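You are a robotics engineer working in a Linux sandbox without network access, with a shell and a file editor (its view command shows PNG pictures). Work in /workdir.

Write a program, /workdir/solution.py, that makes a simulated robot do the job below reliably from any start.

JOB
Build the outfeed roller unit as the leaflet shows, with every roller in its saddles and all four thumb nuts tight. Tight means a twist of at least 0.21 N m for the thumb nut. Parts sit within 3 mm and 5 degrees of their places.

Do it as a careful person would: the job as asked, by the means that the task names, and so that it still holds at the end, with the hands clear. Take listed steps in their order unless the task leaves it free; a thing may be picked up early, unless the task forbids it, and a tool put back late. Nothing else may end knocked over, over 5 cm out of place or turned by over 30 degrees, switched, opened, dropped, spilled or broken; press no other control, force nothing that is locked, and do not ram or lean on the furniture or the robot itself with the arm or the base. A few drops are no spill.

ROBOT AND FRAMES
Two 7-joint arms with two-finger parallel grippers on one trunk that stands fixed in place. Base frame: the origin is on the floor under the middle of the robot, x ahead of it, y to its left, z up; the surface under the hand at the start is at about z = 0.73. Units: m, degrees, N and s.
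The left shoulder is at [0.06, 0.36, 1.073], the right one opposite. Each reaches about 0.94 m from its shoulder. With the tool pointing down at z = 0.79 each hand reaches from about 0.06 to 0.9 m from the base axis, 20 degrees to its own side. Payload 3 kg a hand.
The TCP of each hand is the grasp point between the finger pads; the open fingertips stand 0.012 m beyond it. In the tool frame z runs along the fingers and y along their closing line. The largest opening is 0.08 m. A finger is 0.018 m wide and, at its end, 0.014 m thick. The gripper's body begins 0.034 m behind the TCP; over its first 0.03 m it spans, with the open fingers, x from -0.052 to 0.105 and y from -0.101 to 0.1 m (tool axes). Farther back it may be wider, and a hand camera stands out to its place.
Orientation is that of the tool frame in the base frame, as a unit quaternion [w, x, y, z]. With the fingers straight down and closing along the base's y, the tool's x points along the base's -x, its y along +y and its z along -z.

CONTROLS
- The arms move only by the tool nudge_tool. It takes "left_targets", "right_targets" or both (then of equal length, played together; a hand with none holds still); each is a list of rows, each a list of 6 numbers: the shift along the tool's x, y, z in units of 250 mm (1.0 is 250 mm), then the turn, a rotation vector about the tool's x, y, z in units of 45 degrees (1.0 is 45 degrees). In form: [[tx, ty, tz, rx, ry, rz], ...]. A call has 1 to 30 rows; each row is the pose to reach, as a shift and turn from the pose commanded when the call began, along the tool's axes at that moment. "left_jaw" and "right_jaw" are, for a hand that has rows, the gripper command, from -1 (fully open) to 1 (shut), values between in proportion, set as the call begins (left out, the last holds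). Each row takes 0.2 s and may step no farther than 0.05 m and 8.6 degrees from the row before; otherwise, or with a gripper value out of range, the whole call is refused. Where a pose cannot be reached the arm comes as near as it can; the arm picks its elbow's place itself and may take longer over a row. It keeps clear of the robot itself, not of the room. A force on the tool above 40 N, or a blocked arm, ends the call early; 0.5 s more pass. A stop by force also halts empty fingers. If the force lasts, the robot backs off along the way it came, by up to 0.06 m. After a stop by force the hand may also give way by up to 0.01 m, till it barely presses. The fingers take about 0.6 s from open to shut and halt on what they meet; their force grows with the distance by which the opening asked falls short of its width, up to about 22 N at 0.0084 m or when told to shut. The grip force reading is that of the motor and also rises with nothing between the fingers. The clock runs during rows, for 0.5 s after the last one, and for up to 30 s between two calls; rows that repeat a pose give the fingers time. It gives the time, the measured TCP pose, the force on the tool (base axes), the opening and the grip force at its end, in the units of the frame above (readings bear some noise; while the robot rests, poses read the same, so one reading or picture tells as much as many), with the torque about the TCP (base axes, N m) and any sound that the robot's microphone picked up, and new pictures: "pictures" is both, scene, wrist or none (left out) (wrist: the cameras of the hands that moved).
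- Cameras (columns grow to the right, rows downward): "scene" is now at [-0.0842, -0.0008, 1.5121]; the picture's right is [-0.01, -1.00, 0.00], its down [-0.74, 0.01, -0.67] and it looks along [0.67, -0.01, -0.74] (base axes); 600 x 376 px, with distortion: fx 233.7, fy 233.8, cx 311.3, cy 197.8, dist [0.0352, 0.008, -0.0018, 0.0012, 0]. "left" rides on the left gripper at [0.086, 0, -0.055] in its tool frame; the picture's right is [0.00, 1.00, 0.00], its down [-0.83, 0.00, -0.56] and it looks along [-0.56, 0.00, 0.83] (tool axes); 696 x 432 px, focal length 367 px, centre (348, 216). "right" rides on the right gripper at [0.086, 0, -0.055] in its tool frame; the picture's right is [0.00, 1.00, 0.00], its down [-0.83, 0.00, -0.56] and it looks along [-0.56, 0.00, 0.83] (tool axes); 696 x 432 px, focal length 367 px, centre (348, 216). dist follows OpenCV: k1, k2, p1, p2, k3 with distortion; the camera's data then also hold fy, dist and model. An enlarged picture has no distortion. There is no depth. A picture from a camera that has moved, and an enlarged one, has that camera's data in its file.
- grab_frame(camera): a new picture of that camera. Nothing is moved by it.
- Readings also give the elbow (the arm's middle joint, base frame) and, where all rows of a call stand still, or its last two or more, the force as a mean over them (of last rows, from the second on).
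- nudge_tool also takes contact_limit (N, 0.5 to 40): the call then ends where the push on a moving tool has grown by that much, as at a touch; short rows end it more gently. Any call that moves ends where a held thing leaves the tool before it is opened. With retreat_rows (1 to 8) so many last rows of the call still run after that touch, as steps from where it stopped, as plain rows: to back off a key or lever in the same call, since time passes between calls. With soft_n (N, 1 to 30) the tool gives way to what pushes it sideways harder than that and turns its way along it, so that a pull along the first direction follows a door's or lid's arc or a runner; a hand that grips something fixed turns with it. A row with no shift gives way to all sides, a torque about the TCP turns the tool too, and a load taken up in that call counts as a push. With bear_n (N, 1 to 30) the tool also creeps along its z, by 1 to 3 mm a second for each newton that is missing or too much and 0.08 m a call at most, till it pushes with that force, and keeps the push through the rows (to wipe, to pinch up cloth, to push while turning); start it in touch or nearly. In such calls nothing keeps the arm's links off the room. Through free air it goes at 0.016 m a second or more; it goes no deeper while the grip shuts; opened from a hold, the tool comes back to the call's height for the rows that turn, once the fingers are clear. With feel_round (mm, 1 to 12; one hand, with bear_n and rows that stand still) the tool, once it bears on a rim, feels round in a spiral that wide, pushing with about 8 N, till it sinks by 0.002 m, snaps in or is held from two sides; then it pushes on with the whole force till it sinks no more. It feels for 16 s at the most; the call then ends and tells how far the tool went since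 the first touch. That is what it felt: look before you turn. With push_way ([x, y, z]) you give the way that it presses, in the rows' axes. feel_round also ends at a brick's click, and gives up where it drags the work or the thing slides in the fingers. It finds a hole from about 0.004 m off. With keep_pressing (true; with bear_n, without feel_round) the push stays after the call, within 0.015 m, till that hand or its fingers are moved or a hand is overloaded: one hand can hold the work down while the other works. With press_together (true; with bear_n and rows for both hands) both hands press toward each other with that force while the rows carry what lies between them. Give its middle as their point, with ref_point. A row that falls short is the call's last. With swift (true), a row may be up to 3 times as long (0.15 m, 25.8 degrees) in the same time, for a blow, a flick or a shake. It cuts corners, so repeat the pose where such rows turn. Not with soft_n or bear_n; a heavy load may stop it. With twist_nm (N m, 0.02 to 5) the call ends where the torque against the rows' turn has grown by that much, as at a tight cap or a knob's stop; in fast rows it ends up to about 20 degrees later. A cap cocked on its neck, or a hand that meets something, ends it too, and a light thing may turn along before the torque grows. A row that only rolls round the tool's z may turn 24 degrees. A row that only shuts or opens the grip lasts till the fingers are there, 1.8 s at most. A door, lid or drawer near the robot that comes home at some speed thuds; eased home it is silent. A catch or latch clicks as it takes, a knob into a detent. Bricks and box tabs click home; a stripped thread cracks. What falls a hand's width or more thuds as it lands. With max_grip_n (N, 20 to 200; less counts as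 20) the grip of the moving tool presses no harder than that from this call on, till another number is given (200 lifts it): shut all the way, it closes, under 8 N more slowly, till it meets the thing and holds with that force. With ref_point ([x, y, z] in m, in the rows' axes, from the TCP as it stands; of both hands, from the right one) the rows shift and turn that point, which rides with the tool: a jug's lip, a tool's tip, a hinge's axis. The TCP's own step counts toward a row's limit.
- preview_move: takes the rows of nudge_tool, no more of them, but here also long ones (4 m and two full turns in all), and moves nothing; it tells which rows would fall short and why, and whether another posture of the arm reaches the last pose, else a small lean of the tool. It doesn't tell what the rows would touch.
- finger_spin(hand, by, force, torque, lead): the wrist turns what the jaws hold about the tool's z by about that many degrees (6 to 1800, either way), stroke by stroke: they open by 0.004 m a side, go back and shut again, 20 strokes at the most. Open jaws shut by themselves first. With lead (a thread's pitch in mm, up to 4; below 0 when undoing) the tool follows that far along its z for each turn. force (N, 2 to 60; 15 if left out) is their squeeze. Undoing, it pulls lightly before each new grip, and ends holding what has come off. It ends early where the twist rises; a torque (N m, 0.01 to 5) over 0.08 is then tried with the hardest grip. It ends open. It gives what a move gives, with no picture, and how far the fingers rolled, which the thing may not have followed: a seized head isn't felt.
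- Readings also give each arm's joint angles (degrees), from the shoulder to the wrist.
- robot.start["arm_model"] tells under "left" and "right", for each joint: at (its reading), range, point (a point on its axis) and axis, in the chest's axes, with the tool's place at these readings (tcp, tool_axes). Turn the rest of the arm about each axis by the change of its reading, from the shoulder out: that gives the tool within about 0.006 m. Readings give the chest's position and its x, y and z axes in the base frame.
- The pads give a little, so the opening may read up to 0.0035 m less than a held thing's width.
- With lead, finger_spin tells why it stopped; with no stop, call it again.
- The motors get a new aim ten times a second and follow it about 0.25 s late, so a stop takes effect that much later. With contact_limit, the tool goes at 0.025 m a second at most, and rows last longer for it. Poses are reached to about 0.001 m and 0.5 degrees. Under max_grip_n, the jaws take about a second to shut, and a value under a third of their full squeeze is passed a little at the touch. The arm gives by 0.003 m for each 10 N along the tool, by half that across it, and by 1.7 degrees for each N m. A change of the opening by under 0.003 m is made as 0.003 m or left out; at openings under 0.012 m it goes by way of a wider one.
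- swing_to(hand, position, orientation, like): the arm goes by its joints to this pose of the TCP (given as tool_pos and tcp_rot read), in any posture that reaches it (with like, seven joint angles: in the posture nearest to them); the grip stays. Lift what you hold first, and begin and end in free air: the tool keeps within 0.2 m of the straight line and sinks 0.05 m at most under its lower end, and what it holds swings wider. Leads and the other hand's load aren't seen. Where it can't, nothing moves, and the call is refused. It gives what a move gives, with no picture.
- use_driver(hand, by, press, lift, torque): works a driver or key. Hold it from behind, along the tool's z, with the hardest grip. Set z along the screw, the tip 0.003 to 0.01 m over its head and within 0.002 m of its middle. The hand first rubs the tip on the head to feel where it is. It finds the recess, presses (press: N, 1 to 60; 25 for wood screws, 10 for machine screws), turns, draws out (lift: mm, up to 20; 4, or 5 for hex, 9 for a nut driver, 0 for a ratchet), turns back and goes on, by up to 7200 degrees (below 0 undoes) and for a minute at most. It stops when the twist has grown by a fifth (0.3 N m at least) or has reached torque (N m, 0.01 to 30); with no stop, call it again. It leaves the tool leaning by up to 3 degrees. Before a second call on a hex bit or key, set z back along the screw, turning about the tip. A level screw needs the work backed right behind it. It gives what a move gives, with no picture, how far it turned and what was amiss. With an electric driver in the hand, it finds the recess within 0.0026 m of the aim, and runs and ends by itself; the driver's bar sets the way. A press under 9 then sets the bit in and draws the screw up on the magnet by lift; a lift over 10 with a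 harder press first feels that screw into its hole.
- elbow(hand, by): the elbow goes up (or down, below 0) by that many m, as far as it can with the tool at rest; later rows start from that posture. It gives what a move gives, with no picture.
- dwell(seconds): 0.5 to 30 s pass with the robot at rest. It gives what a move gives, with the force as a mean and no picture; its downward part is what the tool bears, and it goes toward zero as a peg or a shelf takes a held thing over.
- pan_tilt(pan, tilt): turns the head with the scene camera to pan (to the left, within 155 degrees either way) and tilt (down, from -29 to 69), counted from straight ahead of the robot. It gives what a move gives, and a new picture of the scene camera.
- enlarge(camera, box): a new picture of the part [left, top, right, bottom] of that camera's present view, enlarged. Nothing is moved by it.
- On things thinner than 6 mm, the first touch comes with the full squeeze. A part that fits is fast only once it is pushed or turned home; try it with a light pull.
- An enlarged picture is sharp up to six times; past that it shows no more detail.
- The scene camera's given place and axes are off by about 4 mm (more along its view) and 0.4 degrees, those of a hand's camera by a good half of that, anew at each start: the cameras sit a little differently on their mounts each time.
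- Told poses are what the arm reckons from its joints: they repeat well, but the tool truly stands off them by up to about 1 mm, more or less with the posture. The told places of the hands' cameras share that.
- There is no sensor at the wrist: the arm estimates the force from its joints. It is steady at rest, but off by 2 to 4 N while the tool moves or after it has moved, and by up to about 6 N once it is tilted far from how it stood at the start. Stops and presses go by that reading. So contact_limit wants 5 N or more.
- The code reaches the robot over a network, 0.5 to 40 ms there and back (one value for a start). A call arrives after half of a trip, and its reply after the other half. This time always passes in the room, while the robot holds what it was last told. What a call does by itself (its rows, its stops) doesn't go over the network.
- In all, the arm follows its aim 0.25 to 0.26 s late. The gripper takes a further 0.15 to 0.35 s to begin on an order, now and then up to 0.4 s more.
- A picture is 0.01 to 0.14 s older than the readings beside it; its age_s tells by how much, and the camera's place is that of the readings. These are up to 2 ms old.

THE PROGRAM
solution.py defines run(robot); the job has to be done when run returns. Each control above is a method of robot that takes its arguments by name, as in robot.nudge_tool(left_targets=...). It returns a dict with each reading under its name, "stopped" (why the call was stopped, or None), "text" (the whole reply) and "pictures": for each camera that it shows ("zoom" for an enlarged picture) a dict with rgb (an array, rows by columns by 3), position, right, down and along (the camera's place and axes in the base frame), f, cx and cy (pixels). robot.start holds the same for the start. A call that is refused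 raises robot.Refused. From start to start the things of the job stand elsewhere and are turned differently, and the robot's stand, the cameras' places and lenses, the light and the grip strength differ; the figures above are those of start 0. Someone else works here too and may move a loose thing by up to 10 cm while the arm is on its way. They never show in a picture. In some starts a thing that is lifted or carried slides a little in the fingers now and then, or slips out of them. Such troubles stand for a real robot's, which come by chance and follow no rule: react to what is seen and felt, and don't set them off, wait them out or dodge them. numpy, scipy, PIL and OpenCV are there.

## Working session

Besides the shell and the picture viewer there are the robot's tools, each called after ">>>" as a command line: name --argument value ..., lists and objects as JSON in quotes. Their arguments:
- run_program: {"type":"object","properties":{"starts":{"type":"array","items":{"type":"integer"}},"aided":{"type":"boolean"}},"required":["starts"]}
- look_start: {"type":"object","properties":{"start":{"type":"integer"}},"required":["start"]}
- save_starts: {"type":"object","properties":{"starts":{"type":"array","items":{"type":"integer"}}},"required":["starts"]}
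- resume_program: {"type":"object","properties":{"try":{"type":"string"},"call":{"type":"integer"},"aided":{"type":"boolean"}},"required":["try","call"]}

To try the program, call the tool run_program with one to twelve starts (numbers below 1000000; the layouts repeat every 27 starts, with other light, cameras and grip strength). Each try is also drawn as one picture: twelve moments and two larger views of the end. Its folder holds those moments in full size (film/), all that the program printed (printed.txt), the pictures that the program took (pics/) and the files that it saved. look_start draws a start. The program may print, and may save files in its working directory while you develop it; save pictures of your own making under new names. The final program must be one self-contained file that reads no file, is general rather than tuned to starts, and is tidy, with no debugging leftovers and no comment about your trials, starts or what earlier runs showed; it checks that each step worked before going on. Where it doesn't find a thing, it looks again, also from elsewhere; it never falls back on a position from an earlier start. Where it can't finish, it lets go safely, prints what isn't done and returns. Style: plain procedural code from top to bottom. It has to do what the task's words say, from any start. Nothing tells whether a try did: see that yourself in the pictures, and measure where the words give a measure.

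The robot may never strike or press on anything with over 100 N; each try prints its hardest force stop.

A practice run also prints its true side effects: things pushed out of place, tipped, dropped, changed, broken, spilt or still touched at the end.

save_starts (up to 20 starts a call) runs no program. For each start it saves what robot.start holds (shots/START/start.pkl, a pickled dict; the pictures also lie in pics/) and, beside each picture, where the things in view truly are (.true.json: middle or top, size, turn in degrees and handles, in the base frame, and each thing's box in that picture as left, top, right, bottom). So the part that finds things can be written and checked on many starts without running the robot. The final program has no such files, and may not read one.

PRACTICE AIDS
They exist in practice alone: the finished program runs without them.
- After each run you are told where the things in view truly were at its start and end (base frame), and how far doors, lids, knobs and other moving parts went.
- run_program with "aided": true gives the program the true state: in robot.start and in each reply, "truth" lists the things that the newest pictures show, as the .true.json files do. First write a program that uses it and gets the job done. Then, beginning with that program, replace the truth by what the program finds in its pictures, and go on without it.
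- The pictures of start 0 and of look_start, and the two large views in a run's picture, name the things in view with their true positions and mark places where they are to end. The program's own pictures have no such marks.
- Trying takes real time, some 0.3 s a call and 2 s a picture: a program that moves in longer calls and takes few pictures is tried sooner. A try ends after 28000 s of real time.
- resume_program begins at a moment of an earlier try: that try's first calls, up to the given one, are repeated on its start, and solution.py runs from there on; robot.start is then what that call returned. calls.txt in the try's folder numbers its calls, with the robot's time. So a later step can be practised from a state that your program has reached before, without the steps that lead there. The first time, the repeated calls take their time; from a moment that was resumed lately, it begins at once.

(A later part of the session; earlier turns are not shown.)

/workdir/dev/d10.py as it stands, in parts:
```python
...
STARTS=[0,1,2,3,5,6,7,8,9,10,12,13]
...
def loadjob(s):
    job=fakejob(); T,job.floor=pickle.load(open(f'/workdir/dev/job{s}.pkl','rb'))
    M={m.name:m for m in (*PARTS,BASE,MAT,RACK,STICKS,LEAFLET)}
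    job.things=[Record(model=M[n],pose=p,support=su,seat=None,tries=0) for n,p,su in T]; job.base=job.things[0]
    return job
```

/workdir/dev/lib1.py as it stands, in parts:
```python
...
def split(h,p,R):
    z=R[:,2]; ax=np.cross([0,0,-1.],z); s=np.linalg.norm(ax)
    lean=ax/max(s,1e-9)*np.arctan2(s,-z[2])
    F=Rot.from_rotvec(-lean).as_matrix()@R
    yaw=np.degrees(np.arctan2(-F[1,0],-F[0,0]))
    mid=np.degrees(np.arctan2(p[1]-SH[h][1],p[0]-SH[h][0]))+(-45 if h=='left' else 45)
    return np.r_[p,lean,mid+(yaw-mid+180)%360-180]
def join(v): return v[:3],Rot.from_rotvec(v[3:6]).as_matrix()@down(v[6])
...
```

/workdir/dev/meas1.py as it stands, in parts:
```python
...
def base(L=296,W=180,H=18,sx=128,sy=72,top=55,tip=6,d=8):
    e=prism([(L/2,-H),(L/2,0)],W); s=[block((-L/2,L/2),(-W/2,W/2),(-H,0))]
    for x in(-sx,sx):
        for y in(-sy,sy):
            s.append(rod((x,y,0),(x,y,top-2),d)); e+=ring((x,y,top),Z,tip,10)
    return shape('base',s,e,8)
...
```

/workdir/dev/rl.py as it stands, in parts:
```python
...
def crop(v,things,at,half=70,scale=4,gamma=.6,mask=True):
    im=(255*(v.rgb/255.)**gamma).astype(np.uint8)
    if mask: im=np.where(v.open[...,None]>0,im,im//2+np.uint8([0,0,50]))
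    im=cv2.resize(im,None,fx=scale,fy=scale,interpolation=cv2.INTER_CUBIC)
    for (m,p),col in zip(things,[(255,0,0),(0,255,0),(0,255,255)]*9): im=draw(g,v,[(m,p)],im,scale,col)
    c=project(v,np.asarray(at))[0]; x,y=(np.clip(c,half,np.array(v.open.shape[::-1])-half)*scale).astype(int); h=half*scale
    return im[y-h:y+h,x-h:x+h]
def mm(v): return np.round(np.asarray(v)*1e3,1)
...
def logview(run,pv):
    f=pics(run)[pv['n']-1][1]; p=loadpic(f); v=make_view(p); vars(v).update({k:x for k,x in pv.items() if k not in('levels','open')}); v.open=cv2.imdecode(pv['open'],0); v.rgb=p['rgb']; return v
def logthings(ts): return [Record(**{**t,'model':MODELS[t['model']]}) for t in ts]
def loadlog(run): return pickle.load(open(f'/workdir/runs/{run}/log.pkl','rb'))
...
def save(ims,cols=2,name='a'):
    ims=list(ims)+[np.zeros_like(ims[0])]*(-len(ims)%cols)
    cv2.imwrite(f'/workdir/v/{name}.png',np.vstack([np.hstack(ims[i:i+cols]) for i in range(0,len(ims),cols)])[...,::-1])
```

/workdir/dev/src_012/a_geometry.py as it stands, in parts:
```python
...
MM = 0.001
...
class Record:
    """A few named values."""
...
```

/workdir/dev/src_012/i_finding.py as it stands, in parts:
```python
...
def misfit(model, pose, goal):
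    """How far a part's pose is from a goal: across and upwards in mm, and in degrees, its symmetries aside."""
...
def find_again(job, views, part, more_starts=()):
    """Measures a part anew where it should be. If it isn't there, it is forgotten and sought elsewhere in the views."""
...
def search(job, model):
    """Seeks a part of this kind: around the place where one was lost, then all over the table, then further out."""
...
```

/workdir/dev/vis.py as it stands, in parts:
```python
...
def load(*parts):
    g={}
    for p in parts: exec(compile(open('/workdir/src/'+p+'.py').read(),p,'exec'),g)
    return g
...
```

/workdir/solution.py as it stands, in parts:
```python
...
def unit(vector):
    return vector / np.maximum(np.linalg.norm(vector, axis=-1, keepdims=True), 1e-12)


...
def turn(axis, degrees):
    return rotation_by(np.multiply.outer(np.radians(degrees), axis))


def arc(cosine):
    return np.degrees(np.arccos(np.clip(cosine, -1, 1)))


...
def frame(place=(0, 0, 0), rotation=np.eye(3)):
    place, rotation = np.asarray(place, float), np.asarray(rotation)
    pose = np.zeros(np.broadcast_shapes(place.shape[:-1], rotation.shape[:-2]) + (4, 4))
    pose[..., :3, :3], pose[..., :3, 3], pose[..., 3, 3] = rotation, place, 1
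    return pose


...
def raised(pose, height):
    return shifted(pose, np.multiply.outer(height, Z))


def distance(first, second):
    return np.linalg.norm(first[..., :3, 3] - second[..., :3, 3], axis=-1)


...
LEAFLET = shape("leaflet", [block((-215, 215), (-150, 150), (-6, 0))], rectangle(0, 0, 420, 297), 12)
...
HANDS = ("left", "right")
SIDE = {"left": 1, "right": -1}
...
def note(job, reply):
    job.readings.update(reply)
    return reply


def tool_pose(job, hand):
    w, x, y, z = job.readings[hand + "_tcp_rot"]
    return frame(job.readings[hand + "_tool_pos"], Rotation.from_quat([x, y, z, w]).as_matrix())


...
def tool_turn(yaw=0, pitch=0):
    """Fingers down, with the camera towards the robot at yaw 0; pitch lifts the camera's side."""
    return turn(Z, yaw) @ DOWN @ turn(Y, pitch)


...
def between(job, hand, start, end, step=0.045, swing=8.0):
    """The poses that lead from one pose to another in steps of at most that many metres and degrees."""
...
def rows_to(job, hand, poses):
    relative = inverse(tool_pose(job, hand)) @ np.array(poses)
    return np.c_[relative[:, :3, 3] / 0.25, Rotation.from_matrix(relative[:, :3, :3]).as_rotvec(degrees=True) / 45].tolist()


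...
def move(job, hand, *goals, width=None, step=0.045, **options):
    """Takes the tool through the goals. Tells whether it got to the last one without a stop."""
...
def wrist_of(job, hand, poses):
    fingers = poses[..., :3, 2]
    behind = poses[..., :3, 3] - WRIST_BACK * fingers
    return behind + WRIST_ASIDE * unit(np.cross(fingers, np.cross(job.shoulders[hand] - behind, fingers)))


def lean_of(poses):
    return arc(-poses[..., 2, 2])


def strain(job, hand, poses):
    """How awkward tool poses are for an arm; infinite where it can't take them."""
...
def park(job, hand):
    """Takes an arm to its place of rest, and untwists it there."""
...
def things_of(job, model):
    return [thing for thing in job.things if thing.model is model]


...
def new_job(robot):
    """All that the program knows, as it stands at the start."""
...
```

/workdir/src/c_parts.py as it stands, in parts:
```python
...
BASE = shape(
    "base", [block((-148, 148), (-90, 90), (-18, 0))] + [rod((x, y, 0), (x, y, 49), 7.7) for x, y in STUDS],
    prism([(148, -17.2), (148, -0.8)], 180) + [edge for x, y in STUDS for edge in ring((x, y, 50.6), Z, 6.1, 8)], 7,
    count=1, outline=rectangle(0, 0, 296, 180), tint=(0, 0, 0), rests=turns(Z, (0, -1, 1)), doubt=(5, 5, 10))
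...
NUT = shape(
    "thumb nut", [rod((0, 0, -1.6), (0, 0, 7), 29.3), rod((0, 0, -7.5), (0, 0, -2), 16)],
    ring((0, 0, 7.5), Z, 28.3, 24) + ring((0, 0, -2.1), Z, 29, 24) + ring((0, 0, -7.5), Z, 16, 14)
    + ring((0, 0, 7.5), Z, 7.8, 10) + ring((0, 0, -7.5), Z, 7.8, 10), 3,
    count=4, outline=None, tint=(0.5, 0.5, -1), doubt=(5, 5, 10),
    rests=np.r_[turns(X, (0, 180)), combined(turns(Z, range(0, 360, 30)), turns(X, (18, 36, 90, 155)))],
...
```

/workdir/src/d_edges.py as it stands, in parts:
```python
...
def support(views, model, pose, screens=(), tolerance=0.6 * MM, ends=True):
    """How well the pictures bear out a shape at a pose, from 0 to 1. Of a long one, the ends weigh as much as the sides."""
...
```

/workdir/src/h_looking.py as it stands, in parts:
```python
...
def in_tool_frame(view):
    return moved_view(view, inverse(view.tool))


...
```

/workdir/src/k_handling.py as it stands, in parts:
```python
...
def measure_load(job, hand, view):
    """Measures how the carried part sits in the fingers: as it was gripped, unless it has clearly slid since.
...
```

```bash
cd /workdir && cp -r src dev/src_015 && cat > /tmp/a.py <<'E'
from d10 import *
for s in STARTS:
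    j=loadjob(s); print(s,j.base.pose[:2,3].round(3),[t.pose[:2,3].round(2) for t in things_of(j,LEAFLET)])
E
./py /tmp/a.py
cat > dev/exp6.py <<'E'

import pickle,time
UPPER,FORE=0.3266,0.3928
def posture(job,hand,poses):
    fingers=poses[...,:3,2]; out=wrist_of(job,hand,poses)-job.shoulders[hand]
    aside=unit(np.cross(fingers,np.cross(out,fingers))); r=np.minimum(np.linalg.norm(out,axis=-1),UPPER+FORE)
    q1=-SIDE[hand]*np.degrees(np.arctan2(out[...,1],out[...,0]))
    q2=arc(unit(out)[...,2])-arc((UPPER**2+r**2-FORE**2)/(2*UPPER*r))-14.6
    q4=arc((r**2-UPPER**2-FORE**2)/(2*UPPER*FORE))+26.7
    q6=arc(np.sum(unit(out)*fingers,-1))-arc((FORE**2+r**2-UPPER**2)/(2*FORE*r))+ -12.1
    x=-poses[...,:3,0]
    q7=SIDE[hand]*np.degrees(np.arctan2(np.sum(np.cross(aside,x)*-fingers,-1),np.sum(aside*x,-1)))
    q7=(q7+45+180)%360-180-45
    return np.stack([q1,q2,0*q1,q4,0*q1,q6,q7],-1)
def run(robot):
    job=new_job(robot); rng=np.random.default_rng(int(robot.start['left_tool_pos'][0]*1e4)); log=[]
    for h in HANDS: park(job,h)
    for h in HANDS:
        n=0
        while n<45:
            ax=turn(Z,rng.uniform(0,360))@X
            pose=frame(rng.uniform((.33,-.55,.75),(.83,.55,.78)),turn(ax,rng.choice([0,15,30,30,45,45,54]))@tool_turn(rng.uniform(0,360)))
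            if not np.isfinite(strain(job,h,pose)) or abs(pose[2,1])>.4: continue
            n+=1; high=raised(pose,.93-pose[2,3]); like=posture(job,h,high); t0=job.readings['t']; r0=time.time()
            x,y,z,w=Rotation.from_matrix(high[:3,:3]).as_quat()
            try: r=note(job,robot.swing_to(hand=h,position=high[:3,3].tolist(),orientation=[w,x,y,z],like=like.tolist()))
            except robot.Refused as e:
                print(h,np.round(pose[:3,3],2),'lean %.0f'%lean_of(pose),'REFUSED',str(e)[:200],like.round()); log.append((h,pose,like,None,None,None)); continue
            q=np.array(r[h+'_joint angles']); dt=r['t']-t0; err=distance(tool_pose(job,h),high)
            p=robot.preview_move(**{h+'_targets':rows_to(job,h,between(job,h,high,pose,.03))})
            ok=move(job,h,raised(high,-.055)); q2=np.array(job.readings[h+'_joint angles']); ok2=move(job,h,high)
            print(h[0],np.round(pose[:3,3],2),'lean %.0f st %.1f'%(lean_of(pose),strain(job,h,pose)),'dt %.1f err %.0f'%(dt,err*1e3),r['stopped'] or '',like.round().astype(int),(q-like).round().astype(int),'' if ok and ok2 else 'FAIL',p['text'][:140] if 'short' in p['text'] else '')
            log.append((h,pose,like,q,q2,p['text']))
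        park(job,h)
    pickle.dump(log,open('log.pkl','wb')); print(' '*3000)
E
cat src/*.py dev/exp6.py > solution.py
```

```text
0 [0.668 0.06 ] [array([0.98, 0.02])]
1 [0.567 0.06 ] [array([0.89, 0.13])]
2 [0.717 0.06 ] [array([1.04, 0.05])]
3 [ 0.718 -0.091] [array([ 1.04, -0.12])]
5 [0.667 0.059] [array([0.98, 0.03])]
6 [0.618 0.11 ] [array([0.92, 0.17])]
7 [0.668 0.06 ] [array([1.01, 0.1 ])]
8 [ 0.619 -0.039] [array([0.95, 0.02])]
9 [ 0.568 -0.039] [array([ 0.89, -0.08])]
10 [ 0.718 -0.039] [array([ 1.02, -0.07])]
12 [0.617 0.01 ] [array([ 0.92, -0.02])]
13 [0.667 0.06 ] [array([0.98, 0.02])]
```

>>> run_program --starts '[2]'

```text
start 2: the program ran to its end; ended at 556 s after 362 calls; force stops 0; side effects: none; picture: runs/016_start2/film.png
truly, at the start (base frame, m): side rail middle [0.581, 0.06, 0.756], turned -90.0 degrees; keeper strip middle [0.71, -0.252, 0.753], turned 0.0 degrees; side rail middle [0.855, 0.06, 0.756], turned -90.0 degrees; keeper strip middle [0.71, -0.307, 0.753], turned 0.0 degrees; nylon saddle middle [0.517, 0.103, 0.745], turned 23.0 degrees; nylon saddle middle [0.521, -0.296, 0.746], turned 135.0 degrees; nylon saddle middle [0.888, -0.229, 0.75], turned 128.0 degrees; nylon saddle middle [0.536, 0.003, 0.75], turned -112.0 degrees; nylon saddle middle [0.518, -0.111, 0.745], turned 0.0 degrees; nylon saddle middle [0.675, -0.158, 0.75], turned -172.0 degrees; nylon saddle middle [0.501, -0.047, 0.738], turned -100.0 degrees; nylon saddle middle [0.913, -0.178, 0.738], turned 72.0 degrees; steel roller middle [0.585, 0.341, 0.759], turned 0.0 degrees; steel roller middle [0.655, 0.341, 0.759], turned 0.0 degrees; steel roller middle [0.725, 0.341, 0.759], turned 0.0 degrees; steel roller middle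 [0.83, 0.326, 0.757], turned -169.0 degrees
truly, at the end (base frame, m): side rail middle [0.581, 0.06, 0.756], turned -90.0 degrees; keeper strip middle [0.71, -0.252, 0.753], turned 0.0 degrees; side rail middle [0.855, 0.06, 0.756], turned -90.0 degrees; keeper strip middle [0.71, -0.307, 0.753], turned 0.0 degrees; nylon saddle middle [0.517, 0.103, 0.745], turned 23.0 degrees; nylon saddle middle [0.521, -0.296, 0.746], turned 135.0 degrees; nylon saddle middle [0.888, -0.229, 0.75], turned 128.0 degrees; nylon saddle middle [0.536, 0.003, 0.75], turned -112.0 degrees; nylon saddle middle [0.518, -0.111, 0.745], turned 0.0 degrees; nylon saddle middle [0.675, -0.158, 0.75], turned -172.0 degrees; nylon saddle middle [0.501, -0.047, 0.738], turned -100.0 degrees; nylon saddle middle [0.913, -0.178, 0.738], turned 72.0 degrees; steel roller middle [0.585, 0.341, 0.759], turned 0.0 degrees; steel roller middle [0.655, 0.341, 0.759], turned 0.0 degrees; steel roller middle [0.725, 0.341, 0.759], turned 0.0 degrees; steel roller middle [0.83, 0.326, 0.757], turned -169.0 degrees
```

```bash
cd /workdir && grep -v '^ *$' runs/016_start2/printed.txt | sed -E 's/ +/ /g; s/\[ /[/g' | cut -c1-230 | awk 'NR<=14 || /REF|FAIL|short/'; grep -c . runs/016_start2/printed.txt; cat > /tmp/a.py <<'E'
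from rl import *
L=pickle.load(open('runs/016_start2/log.pkl','rb'))
D=np.array([l[3]-l[2] for l in L if l[3] is not None]); print(np.percentile(abs(D),[50,90,100],axis=0))
D=np.array([l[4]-l[3] for l in L if l[3] is not None]); print(np.percentile(abs(D),[50,90,100],axis=0))
E
./py /tmp/a.py; grep -o 'dt [0-9.]*' runs/016_start2/printed.txt | sort -k2 -n | awk 'NR%10==1' | tr '\n' ' '
```

```text
l [0.38 0.08 0.76] lean 54 st 5.5 dt 2.4 err 1 [17 8 0 144 0 46 88] [-33 -1 40 -4 52 20 -38] 
l [0.43 0.47 0.78] lean 0 st 0.0 dt 3.8 err 0 [-17 -14 0 158 0 36 -83] [-1 0 1 0 0 0 -1] 
l [0.54 -0.16 0.76] lean 30 st 1.5 dt 4.3 err 1 [54 32 0 101 0 34 56] [18 2 -24 -1 -23 3 14] 
l [0.42 -0.11 0.76] lean 30 st 1.4 dt 2.3 err 1 [43 28 0 101 0 70 12] [-9 0 13 0 17 2 -12] 
l [0.7 0.38 0.77] lean 15 st 0.4 dt 3.4 err 1 [-6 28 0 100 0 60 -72] [-6 0 8 0 10 1 -7] 
l [0.74 0.37 0.76] lean 54 st 4.7 dt 3.0 err 0 [12 33 0 107 0 33 -104] [32 6 -41 -3 -45 9 27] 
l [0.71 0.19 0.77] lean 45 st 3.2 dt 3.4 err 1 [2 48 0 72 0 84 -99] [-9 0 17 0 25 3 -13] 
l [0.79 -0.02 0.76] lean 54 st 5.7 dt 2.7 err 1 [34 50 0 81 0 18 -137] [25 6 -40 -2 -33 4 20] 
l [0.42 -0.07 0.77] lean 30 st 2.1 dt 5.3 err 1 [58 12 0 135 0 21 54] [31 1 -38 -2 -42 7 29] 
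l [0.75 0.31 0.76] lean 0 st 0.0 dt 5.3 err 1 [4 34 0 90 0 55 -114] [0 0 0 0 0 0 0] 
l [0.38 0.52 0.76] lean 30 st 1.4 dt 2.3 err 0 [-30 -1 0 141 0 70 -137] [6 0 -5 0 5 0 -4] 
l [0.56 0.01 0.77] lean 54 st 8.2 dt 4.2 err 1 [26 59 0 51 0 118 12] [-4 0 10 0 16 1 -8] 
l [0.66 -0.21 0.77] lean 15 st 1.9 dt 3.3 err 1 [45 55 0 58 0 53 -105] [0 0 -2 0 -6 0 2] 
l [0.8 0.23 0.78] lean 30 st 1.9 dt 3.8 err 1 [9 34 0 103 0 13 30] [-2 0 3 0 3 0 -2] 
left [0.37 -0.26 0.77] lean 15 REFUSED it found no way there; nothing moved [67. 41. 0. 77. 0. 72. 20.]
91
[[ 4.84  0.13  5.7   0.26  8.3   0.4   5.02]
 [27.48  1.66 31.42  1.65 30.68  6.49 23.08]
 [84.32 47.55 88.2   5.98 64.4  20.21 47.17]]
[[ 0.4   5.9   0.4   0.9   0.5   6.4   1.1 ]
 [ 3.86  8.44  4.06  1.7   1.82  8.72  3.32]
 [ 7.1  13.   10.6   3.2  13.   12.2  13.1 ]]
dt 1.6 dt 2.3 dt 2.7 dt 3.0 dt 3.2 dt 3.8 dt 4.4 dt 5.2 dt 6.1 
```

```bash
cd /workdir && for r in 015_start1 015_start8 015_start2 015_start3; do awk '/== thumb/{p=1} p' runs/$r/printed.txt | grep -B4 "insert False" | grep -E "grip|load" | cut -c1-150 | tail -14; echo; done
```

```text
[1794 c1103 p293]   load True w29.0 sup 0.66 d [ 0.5 -0.  -1.3] [-0.   3.8 -0. ]
[1798 c1105 p294]   load True w29.0 sup 0.71 d [-0. -0.  0.] [-0.   0.3  0. ]
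[1799 c1107 p295]   load True w29.0 sup 0.69 d [-0.  0. -0.] [-0.  -0.1  0. ]
[2230 c1198 p319]  grip right c10.5 w29+25 lean 15 held [ 0. -0.  8.]
[2236 c1204 p320]   load True w28.8 sup 0.71 d [-0.1  0.  -0.1] [ 0.  -0.6 -0. ]
[2410 c1283 p346]   load True w28.5 sup 0.60 d [-0.1  0.  -0.1] [-0.  -0.1  0. ]
[2434 c1300 p352]  grip left c10.3 w29+25 lean 6 held [ 0. -0.  8.]
[2440 c1305 p353]   load True w29.0 sup 0.63 d [-0.2  0.  -0.4] [ 0.  -0.5 -0. ]

[1258 c672 p298]  grip right c10.2 w29+25 lean 2 held [-0. -0. 10.]
[1264 c677 p299]   load True w28.5 sup 0.54 d [-0.3  0.  -0.4] [ 0.   0.6 -0. ]
[1280 c689 p303]  grip right c10.2 w29+25 lean 3 held [ 0. -0.  8.]
[1287 c694 p304]   load True w28.3 sup 0.62 d [-0.2  0.  -0.3] [ 0.  -0.5 -0. ]
[1504 c752 p320]  grip right c3.0 w29+25 lean 6 held [ 0. -0. 10.]
[1511 c757 p321]   load True w27.7 sup 0.67 d [-2.1 -0.   1.7] [ 0.  -4.7  0. ]
[1522 c769 p325]  grip right c3.5 w29+25 lean 2 held [ 0. -0.  8.]
[1531 c774 p326]   load True w28.5 sup 0.60 d [-1.9 -0.   0.6] [-0.   0.8  0. ]

[1446 c1018 p371]   load True w27.9 sup 0.67 d [-0.4  0.  -0.7] [-0.   0.1  0. ]
[1465 c1031 p375]  grip right c2.5 w29+25 lean 4 held [ 0. -0. 10.]
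[1471 c1036 p376]   load True w28.5 sup 0.65 d [ 0.9 -0.  -1. ] [ 0.   4.6 -0. ]
[1488 c1048 p380]  grip right c4.5 w29+25 lean 4 held [ 0. -0. 10.]
[1495 c1053 p381]   load True w28.2 sup 0.63 d [ 0.1  0.  -0.8] [-0.   4.2  0. ]
[1752 c1119 p398]   load True w28.5 sup 0.57 d [-0.1 -0.  -0.1] [-0.   0.4  0. ]
[1756 c1121 p399]   load True w28.5 sup 0.73 d [-0.  0. -0.] [ 0.   0.1 -0. ]
[1758 c1123 p400]   load True w28.5 sup 0.68 d [-2.3 -0.   1.5] [-0.   0.3  0. ]
[2045 c1184 p416]  grip left c9.8 w29+25 lean 6 held [ 0. -0. 10.]
[2051 c1189 p417]   load True w28.2 sup 0.67 d [0.2 0.  0.2] [ 0.  -0.3 -0. ]
[2313 c1249 p433]  grip left c10.6 w29+25 lean 16 held [-0. -0. 10.]
[2325 c1255 p434]   load True w28.5 sup 0.75 d [-0.3  0.  -0.3] [ 0.   0.7 -0. ]
[2349 c1270 p438]  grip right c4.4 w29+25 lean 3 held [ 0. -0.  8.]
[2355 c1275 p439]   load True w28.2 sup 0.67 d [ 0.7  0.  -0.8] [-0.   4.2  0. ]

[1955 c973 p312]  grip right c13.2 w29+25 lean 21 held [ 0. -0. 10.]
[1961 c978 p313]   load True w27.8 sup 0.80 d [-0.1 -0.  -0. ] [ 0.  -0.6 -0. ]
[2269 c1058 p337]  grip right c9.4 w29+25 lean 2 held [ 0. -0. 10.]
[2275 c1063 p338]   load True w28.5 sup 0.60 d [-0.6 -0.  -0. ] [ 0.   3.2 -0. ]
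[2289 c1075 p342]  grip right c10.3 w29+25 lean 5 held [ 0. -0. 10.]
[2295 c1080 p343]   load True w28.9 sup 0.66 d [-0.3  0.  -0.4] [-0.  -0.4  0. ]
```

```bash
cd /workdir && awk '/c1212 p[0-9]+\] ==/,/c1243 p[0-9]+\] ==/' runs/015_start1/printed.txt | grep -v -E "elbow|swing" | cut -c1-200; echo; grep -n -A12 "spin 940" runs/015_start3/printed.txt | cut -c1-200; grep -h "found" runs/015_start*/printed.txt | awk '/seat [0-3]/' | tail -0
```

```text
[2249 c1212 p322] == thumb nut try 1 at [433 -98 746] up [-0. -0.  1.] real 1417
[2261 c1217 p324]  found True seat None sup 0.81 moved [-0. -1. -0.] 
[2261 c1217 p324]  grip left c2.8 w29+25 lean 1 held [ 0. -0. 10.]
[2269 c1222 p324]  take left
[2269 c1223 p325]   load True w28.5 sup 0.72 d [-0.7 -0.  -0.9] [ 0.   0.1 -0. ]
[2273 c1225 p326]   load True w28.5 sup 0.61 d [-0.  0.  0.] [ 0.   0.4 -0. ]
[2273 c1225 p326]   unit True [ 0.2 -1.2  0.5] [0.01, -0.01, -0.21]
[2274 c1227 p327]   load True w28.5 sup 0.61 d [0. 0. 0.] [ 0.  0. -0.]
[2274 c1227 p327]   unit True [-0.1  0.1  0.2] [-0.0, 0.0, -0.07]
[2274 c1228 p327]    STOP nudge_tool stopped in row 3 (left hand): the force on the tool changed by as much as was asked; the commanded pose now lies on the row's line, as far along as th
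[2276 c1228 p327]    move left False err [-0.2  0.2  1.2] [0.  0.  0.1] goal [493 186 821] lean 0 [11.6, 15.2, 9.1, 143.4, -5.4, 21.7, -85.0]
[2276 c1229 p328]   load True w27.8 sup 0.53 d [-0.3  0.  -0.5] [-0.  -0.2  0. ]
[2276 c1229 p328]  insert True
[2276 c1230 p328]    spin 1040.0 7
[2345 c1233 p328]    move left False err [ 109.1 -239.2  -75.9] [ 0.4 -0.1 83.1] goal [ 350  500 1050] lean 0 [-75.3, 98.5, 108.2, 143.2, -80.4, 108.1, -208.9]
[2346 c1235 p328]    move left False err [ 107.3 -238.9  -75.1] [ 0.4 -0.1 83.1] goal [ 350  500 1050] lean 0 [-75.5, 98.6, 108.4, 143.5, -80.2, 108.1, -208.8]
[2369 c1242 p329]    move left True err [-1.  -0.4 -2. ] [ 0.3  0.1 -0.2] goal [544 175 899] lean 0 [63.6, 14.6, -42.0, 133.1, 15.3, 37.5, 118.7]
[2369 c1243 p330]  found True seat None sup 0.75 moved [-0.7  0.8 -1.5] 
[2369 c1243 p330] == thumb nut try 1 at [ 563 -193  746] up [-0. -0.  1.] real 1497

700:[2498 c1134 p357]    spin 940.0 6
701-[2563 c1137 p357]    elbow left [  18   64   12   50  -12   68 -193]
702-[2565 c1140 p359]  found True seat None sup 0.70 moved [-1.3  2.9 -4.3] 
703-[2565 c1140 p359]  tighten None
704-[2573 c1142 p359]    move left True err [2.1 1.  1.1] [ 0.   0.2 -0.6] goal [ 350  500 1050] lean 0 [-18.1, -40.4, -7.3, 158.4, -5.4, 62.1, -21.6]
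705-Not done: 1 x thumb nut not in place
706-[2573 c1142 p359] END real 1709
707-                                                                                                                                                                                                    
```

```bash
cd /workdir && cat dev/again.py; cat > /tmp/a.py <<'E'
from rl import *
ims=[]
for run,n in (('015_start1',330),('015_start3',359)):
    for kind,vs,ts,truth,k,h in loadlog(run):
        if kind=='again' and vs[-1]['n']==n:
            V=[logview(run,v) for v in vs]; T=logthings(ts); part=T[k]; job=Record(things=T,base=[t for t in T if t.model is BASE][0],floor=.73)
            before=part.pose
            print(find_again(job,V,part),[np.round(misfit(NUT,part.pose,job.base.pose@s),1) for s in NUT.seats], part.pose[:3,2])
            ims+=[crop(v,[(NUT,part.pose)],part.pose[:3,3],70,3) for v in V]
save(ims,4)
E
./py /tmp/a.py
```

```text
from rl import *
run=sys.argv[1]; ims=[]
for e in loadlog(run):
    if e[0]=='again' and e[1][-1]['n'] in map(int,sys.argv[2:]):
        T=logthings(e[2]); part=T[e[4]]; V=[logview(run,p) for p in e[1]]
        print(mm(part.pose[:3,3]),[(t['centre'],t['yaw'],t['tilt']) for t in e[3] if part.model.name.split()[-1] in t['name'] and np.linalg.norm(part.pose[:3,3]-t['centre'])<.15],[round(support([v],part.model,part.pose),2) for v in V])
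        ims+=[full(v,[(part.model,part.pose)],1.1) for v in V]
save(ims)
True [array([298.5,   3. ,   1.4]), array([258.6,   3. ,   1.4]), array([149.2,   3. ,   1.4]), array([2.8, 2.9, 1.4])] [-0.02 -0.    1.  ]
True [array([258.8,  -0.2,   1.4]), array([296.3,  -0.3,   1.4]), array([ 4.6, -0.2,  1.4]), array([144.4,  -0.3,   1.4])] [-0.01  0.02  1.  ]
```

View /workdir/v/a.png

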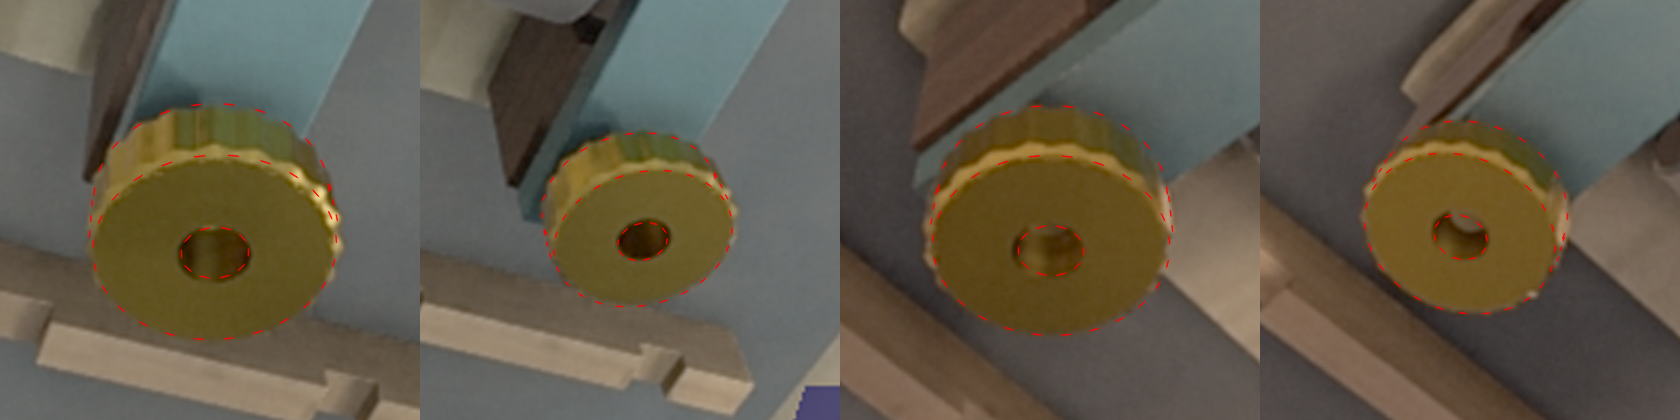

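```bash
cd /workdir && python3 dev/brief.py 015_start2 015_start3 | sed -E 's/( e\([-0-9,]+\)){2,} sw/ STUCK/g' | grep -v " nut" | cut -c1-200
```

```text
## 015_start2 (9 plain) 
survey True [sid [65 63] sad [64 62 62 66 63 58 53 53] rol [66 62 64 61] kee [72 69] thu [59 58 57 56] bas [64] mat [74] rol [76] sti [85] lea [69]]
c76 rai (579,60,756) r c2.1 w26+25 l8 e(0,0,41) S1
c103 rai (853,60,755) l c10.0 w32+25 l15 noins:p74 down
c126 rai#1 (584,-6,756) l c4.4 w26+17 l0 S0
c147 sad (500,-47,738) u0.0 sw r c16.7 w24+25 l33 sw noins:p87 sw down
c180 sad (519,-296,747) u0.9 r c6.9 w24+25 l25 S2
c225 sad (517,-111,744) u0.9 l c5.2 w24+17 l29 S5
c273 sad (516,102,744) u0.9 l c5.4 w16+25 l8 e(0,-1,9) S1
c302 sad (534,3,750) l c5.0 w16+25 l1 e(0,0,11) e(0,0,10) S6
c333 sad (911,-176,736) u-0.0 r c39.0 w24+25 l32 e(0,0,3) notake:p145
c343 sad#1 (909,-177,737) u-0.3 r c39.6 w24+17 l30 noins:p148 down
c366 sad#1 (616,-162,748) r c5.7 w16+25 l1 e(1,1,11) e(0,1,11) S7
c397 sad#2 (574,75,746) u0.0 r c15.7 w24+25 l45 noins:p165 down
c418 sad#3 (608,-139,749) r c7.3 w16+25 l15 e(1,-1,10) e(1,0,11) e(1,-1,9) noins:p178 down +sad searched
c474 sad (704,-26,767) r c6.8 w16+25 l15 load!w15.3:p192 load!w15.3:p194 load!w15.3:p196 noins:p199 down
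c517 sad#1 (704,-28,767) r c7.1 w16+25 l15 load!w15.0:p207 load!w15.0:p209 load!w15.0:p211 load!w15.0:p213 load!w15.0:p215 load!w15.0:p217 noins:p217 down
c569 sad#2 (580,-12,750) r c7.4 w16+25 l23 load!w15.3:p225 e(1,0,10) noins:p228 down
c605 sad#3 (715,-22,767) r c7.8 w16+25 l7 load!w15.0:p236 noins:p239 down +sad searched
c658 sad (706,-37,767) r c6.5 w16+25 l16 load!w15.3:p253 load!w15.3:p255 load!w15.3:p257 e(0,-1,4) load!w15.3:p259 e(0,0,5) load!w15.3:p261 e(2,0,11) load!w15.3:p263 noins:p263 down
c716 sad#1 (705,-20,766) r c8.1 w16+25 l8 S0
c828 str (708,-251,752) r c2.3 w22+25 l3
c851 str (709,-306,752) r c4.9 w22+25 l3 noins:p316 down
c868 str#1 (643,60,796) S1 notake:p320
c873 str#1 (577,-173,744) NOGRIP notake:p320
c873 str#2 (577,-173,744) NOGRIP notake:p320
c873 str#3 (577,-173,744) NOGRIP notake:p320 +str searched
c892 str (577,-171,743) NOGRIP notake:p329
c897 str#1 (577,-172,742) NOGRIP notake:p331
c903 str#2 (577,-173,745) NOGRIP notake:p331
c903 str#3 (577,-173,745) NOGRIP notake:p331 +str searched
c916 str (577,-172,742) NOGRIP notake:p338
c921 str#1 (577,-171,742) NOGRIP notake:p340
c926 str#2 (577,-173,744) NOGRIP notake:p340
c926 str#3 (577,-173,744) NOGRIP notake:p340 +str searched
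c941 str (577,-172,743) l c5.2 w22+25 l8 STOP[nudge_tool stopped in row 2 (left hand): the held thing left the ] load!w0.0:p349 noins:p349 down +str searched
END real 1906
## 015_start3 (12 plain) 
survey True [sid [65 62] sad [73 81 68 63 76 68 78 70] rol [65 63 65 64] kee [70 71] thu [72 70 74 68] bas [74] mat [80] rol [70] sti [90] lea [63]]
c98 rai (922,-182,738) u0.0 r c35.3 w32+25 l39 notake:p71
c107 rai#1 (923,-182,742) u0.0 r c36.4 w32+25 l38 noins:p74 down
c127 rai#2 (596,-66,754) u-0.3 sw l c17.4 w32+25 l36 sw noins:p79 e(0,-1,4) down
c155 rai#3 (565,-84,757) r c2.5 w26+25 l7 S0
c177 sad (503,-99,738) u0.0 sw l c14.2 w24+25 l41 sw e(-1,0,10) S3
c219 sad (505,-237,737) u0.0 l c13.1 w24+25 l41 sw S5
c249 sad (510,-384,736) u0.0 sw r c19.2 w24+17 l30 sw e(0,1,4) notake:p109
c266 sad#1 (511,-383,737) u0.0 r c19.5 w24+17 l30 sw e(0,0,5) notake:p111
c281 sad (810,-515,735) u-0.0 r c22.7 w24+25 l17 noins:p114 down
c386 sad#1 (570,-168,745) u-0.0 l c16.0 w24+25 l32 noins:p151 down
c407 sad#2 (512,-383,737) u-0.0 r c20.6 w24+25 l30 sw e(-1,1,4) notake:p155
c423 sad#3 (512,-383,737) u-0.0 r c19.5 w24+25 l30 e(1,1,5) notake:p157
c436 sad#2 (582,11,749) r c4.8 w16+25 l1 e(0,0,9) S7 +sad searched
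c477 sad (511,-383,737) u0.0 r c18.5 w24+25 l30 sw e(0,1,5) notake:p175
c492 sad#1 (511,-382,738) u0.0 sw r c19.4 w24+25 l30 e(0,1,3) notake:p177
c507 sad#2 (511,-382,738) u0.0 sw r c19.2 w24+25 l30 e(-1,0,5) notake:p179
c522 sad#3 (511,-383,738) u0.0 sw r c18.1 w24+25 l30 e(-1,0,4) notake:p181 +sad searched
c553 sad (511,-383,736) u0.0 r c19.0 w24+25 l29 notake:p189
c568 sad#1 (511,-382,738) u0.0 sw r c20.0 w24+25 l30 noins:p192 down
c596 sad#2 (700,-81,766) l c8.8 w16+25 l15 load!w15.5:p200 load!w15.5:p202 load!w15.5:p204 e(0,-1,10) e(0,1,18) e(-1,2,19) noins:p208 e(0,0,7) down
c650 sad#3 (701,1,768) l c9.7 w24+25 l9 noins:p213 down +sad searched
c687 sad (729,10,768) r c7.8 w16+25 l21 noins:p224 down
c706 sad#1 (712,-27,767) r c9.4 w16+25 l15 S6
c846 str (709,-402,751) r c2.7 w22+25 l8 e(1,0,16) S0
END real 1709
```

```bash
cd /workdir && cat > dev/load.py <<'E'
from rl import *
run=sys.argv[1]; ims=[]
for kind,vs,ts,truth,load,h in loadlog(run):
    if kind=='load' and vs[-1]['n'] in map(int,sys.argv[2:]):
        v=logview(run,vs[0]); part=logthings([load])[0]; T=logthings(ts)
        job=Record(things=T,load=part,readings={h+'_grip_width':part.width-.001})
        r=measure_load(job,h,v); pose=v.tool@part.held
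        tr=[(mm(pose[:3,3]-t['centre']),t['yaw'],t['tilt']) for t in truth if part.model.name.split()[-1] in t['name'] and np.linalg.norm(pose[:3,3]-t['centre'])<.02]
        print(v.n,r,'held',mm(part.held[:3,3]),part.held[:3,2],'sup %.2f'%support([in_tool_frame(v)],part.model,part.held,(),.3*MM),tr)
        ims.append(crop(v,[(part.model,pose)],pose[:3,3],100,2,mask=False))
save(ims,4)
E
./py dev/load.py 015_start2 190 191 192 193 194 172 174 175; awk '/c474 p[0-9]+\] ==/,/c517 p[0-9]+\] ==/' runs/015_start2/printed.txt | grep -v -E "elbow|swing|STOP" | cut -c1-160 | head -24
```

```text
172 True held [-4.6 -0.  14.7] [-0.27  0.   -0.96] sup 0.61 [(array([-0.9, -0.7, -0.3]), -92.0, 1)]
174 True held [-4.7  0.  14.5] [-0.26 -0.   -0.97] sup 0.60 [(array([-0.9, -0.4,  0.3]), -91.0, 1)]
175 True held [-4.7  0.  14.3] [-0.24  0.   -0.97] sup 0.45 [(array([-1.3, -1.5, -0.5]), -91.0, 2)]
190 True held [ 0.1 -0.  14.4] [-0.26  0.   -0.97] sup 0.68 [(array([-1.3,  0.5, -0.2]), 90.0, 2)]
191 True held [ 0.2 -0.1 14.4] [-0.26  0.   -0.96] sup 0.65 [(array([-1. ,  0.2, -0.4]), 91.0, 2)]
192 False held [ 0.2 -0.1 14.4] [-0.26  0.   -0.96] sup 0.19 [(array([-1.3,  1. , -0. ]), 91.0, 2)]
193 True held [ 0.2 -0.1 14.4] [-0.26  0.   -0.96] sup 0.65 [(array([-0.7,  0.7,  0.4]), 90.0, 2)]
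194 False held [ 0.2 -0.1 14.4] [-0.26  0.   -0.96] sup 0.16 [(array([-1.2, -0.2,  0. ]), 90.0, 2)]
[667 c474 p186] == saddle try 0 at [704 -26 767] up [-0.  0.  1.] real 656
[677 c475 p186]    move left True err [3.5 1.3 0.9] [-0.1  0.3 -0.3] goal [ 350  500 1050] lean 0 [-20.5, -39.7, -4.9, 158.0, -3.7, 62.0, -22.9]
[681 c476 p186]    move right True err [0.2 0.7 1.7] [ 0.3  0.1 -0. ] goal [667 -65 860] lean 22 [17.1, 33.0, 9.4, 109.1, -42.6, 25.7, 72.1]
[682 c479 p188]  found True seat None sup 0.65 moved [ 0.  -0.1  0.2] terr [-1.1  0.4 -0.7]
[682 c479 p188]  grip right c6.8 w16+25 lean 15 held [ 0. -0. 15.]
[688 c483 p188]  take right
[688 c484 p189]   load True w15.3 sup 0.62 d [-0.1  0.  -0.1] [ 0.  0. -0.]
[694 c487 p190]   load True w15.3 sup 0.68 d [-0. -0. -0.] [ 0.   0.1 -0. ]
[694 c487 p190]   unit True [-0.5  0.   0.2] [0.01, 0.0, 0.04]
[695 c489 p191]   load True w15.3 sup 0.65 d [ 0.1 -0.1  0.1] [-0.   0.2 -0. ]
[695 c489 p191]   unit True [-0.  -0.  -0.2] [-0.01, 0.0, 0.01]
[697 c491 p192]   load False w15.3 sup 0.19 d [0. 0. 0.] [0. 0. 0.]
[700 c494 p193]   load True w15.3 sup 0.65 d [-0. -0. -0.] [ 0. -0. -0.]
[700 c494 p193]   unit True [ 0.1 -0.1  0.3] [0.01, -0.0, 0.02]
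[702 c496 p194]   load False w15.3 sup 0.16 d [0. 0. 0.] [0. 0. 0.]
[705 c499 p195]   load True w15.3 sup 0.65 d [-0.  0.  0.] [-0.  0.  0.]
[705 c499 p195]   unit True [ 0.   0.1 -0.2] [-0.01, 0.0, -0.03]
[707 c501 p196]   load False w15.3 sup 0.19 d [0. 0. 0.] [0. 0. 0.]
[710 c504 p197]   load True w15.3 sup 0.65 d [-0.  0. -0.] [-0. -0.  0.]
[710 c504 p197]   unit True [-0.1  0.1 -0.1] [0.01, -0.0, -0.07]
[712 c506 p198]   load True w15.3 sup 0.42 d [-1.5  0.1 -6.5] [-0.  14.1  0. ]
[715 c509 p199]   load True w15.3 sup 0.67 d [-0.7 -0.   6.4] [ 0.   2.9 -0. ]
[715 c509 p199]  insert False
[725 c517 p201]   unit True [-0.  -0.2  0.1] [0.01, -0.0, -0.01]
```

View /workdir/v/a.png

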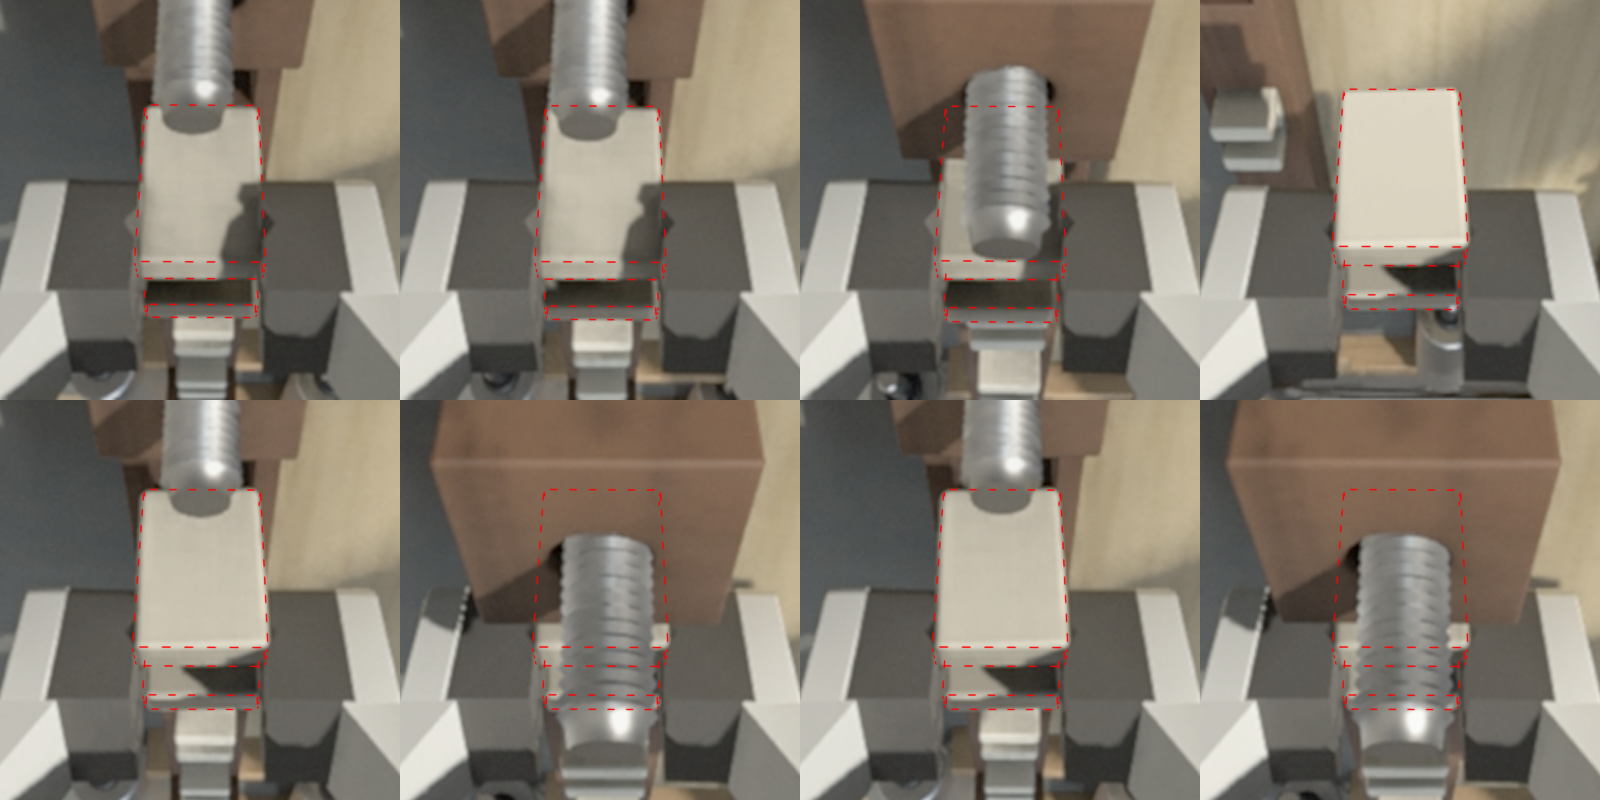

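```bash
cd /workdir && cat > /tmp/a.py <<'E'
import re,sys,glob
for f in sorted(glob.glob('runs/015_start*/printed.txt')):
    L=[l.rstrip() for l in open(f) if 'STOP' not in l and 'elbow' not in l]
    for i,l in enumerate(L):
        m=re.search(r'move \w+ False err \[(.*?)\] (\[.*?\]) goal (\[.*?\]) lean (\d+)',l)
        if m:
            e=[float(x) for x in m[1].split()]
            if 8<e[2]<12 and 'load' in L[i+1] and 'unit' in L[i-1] and 'unit' in L[i-3]:
                s=lambda x:re.sub(r' +',' ',x.split('] ',1)[1]).replace('[ ','[')
                print(f[9:15],l.split()[2][:-1],s(L[i-1])[:30],'|',e,m[2],m[3],m[4],'|',s(L[i+1])[10:],'|',' '.join(s(x)[5:] for x in L[i+2:i+5] if 'unit' in x or 'insert' in x)[:40])
E
python3 /tmp/a.py | cut -c1-230
```

```text
start1 p128  unit True [-0. -0.1 0. ] [0.0 | [1.2, 0.5, 10.2] [ 0.3 -0.2 -0.2] [641 157 790] 0 |  w15.5 sup 0.82 d [-0. 0. 0.1] [-0. 0.1 0. ] |  True [0.1 0.1 -0. ] [-0.0, 0.01, 0.05]
start1 p143  unit True [0.1 0. -0.2] [0.0, | [0.4, 0.8, 10.6] [ 0.2 -0.4  0.2] [494  91 790] 0 |  w15.5 sup 0.69 d [-0. 0. 0.] [-0. 0.1 0. ] |  True [0. -0.1 0.2] [0.01, -0.0, 0.0]
start2 p126  unit True [0.2 -0.3 -0.4] [-0 | [-0.5, -0.7, 9.4] [-0.1  0.1 -0.1] [643 -26 792] 22 |  w15.3 sup 0.56 d [-0.1 -0. 0. ] [-0. 0.2 0. ] |  True [-0.4 0.3 0.3] [-0.0, 0.0, 0.1]
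start2 p136  unit True [0. -0.1 -0.1] [-0. | [-0.2, -0.3, 10.6] [ 0.1 -0.   0. ] [790 151 794] 2 |  w15.3 sup 0.59 d [0.1 -0. 0.1] [-0. 0.3 -0. ] |  True [-0.1 0.2 -0. ] [0.0, -0.01, 0.03]
start2 p155  unit True [0.3 0.2 -0.5] [-0. | [0.9, 0.6, 11.3] [ 0.2 -0.1  0.2] [643 149 793] 0 |  w15.0 sup 0.76 d [-0.2 0.1 -0.3] [-0. 0.1 0. ] |  True [-0.2 0.2 0.2] [0.01, 0.0, 0.1]
start2 p172  unit True [0.1 -0.9 0.4] [0.0 | [1.0, -0.8, 10.0] [ 0.2 -0.  -0.2] [790 -39 791] 16 |  w15.0 sup 0.48 d [-0.1 0. -0.2] [-0. -0.8 0. ] |  True [0.2 0. -0. ] [-0.01, -0.01, 0.07]
start3 p94  unit True [-0.8 0. 0.5] [-0.0 | [-0.7, 0.5, 10.4] [-0.1  0.2 -0.4] [ 636 -121  793] 45 |  w23.3 sup 0.69 d [-0. -0. -0.] [-0. 0. 0.] |  True [-0.3 0. 0. ] [-0.0, 0.01, 0.02]
start3 p162  unit True [-0.3 0.4 0. ] [-0. | [-0.2, -0.4, 9.4] [-0.  0. -0.] [643   3 793] 0 |  w15.5 sup 0.72 d [-0. 0. -0.] [-0. -0. 0.] |  True [0. -0.1 0. ] [0.0, -0.0, 0.0]
start8 p88  unit True [-0.1 0. -0. ] [-0. | [-0.2, -0.4, 8.9] [0.1 0.2 0.2] [691  -7 795] 8 |  w23.0 sup 0.57 d [0.1 -0. 0.1] [-0. 0.1 0. ] |  True [-0.1 -0.1 -0. ] [0.0, -0.0, 0.05]
start8 p106  unit True [-0.2 0.4 -0.1] [0. | [-0.4, 0.0, 9.3] [-0.   0.1 -0.1] [545  -7 794] 0 |  w23.0 sup 0.54 d [0.1 -0. 0. ] [0. -0. -0.] |  True [-0.1 0.1 -0.2] [0.0, -0.0, 0.06]
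start8 p149  unit True [-0.3 0.2 -0.1] [0. | [0.4, 0.5, 9.6] [-0.   0.1 -0.3] [545  49 792] 0 |  w15.0 sup 0.67 d [-0.1 0. -0. ] [-0. -0. 0.] |  True [0.1 0.1 -0.1] [-0.0, 0.0, -0.03]
```

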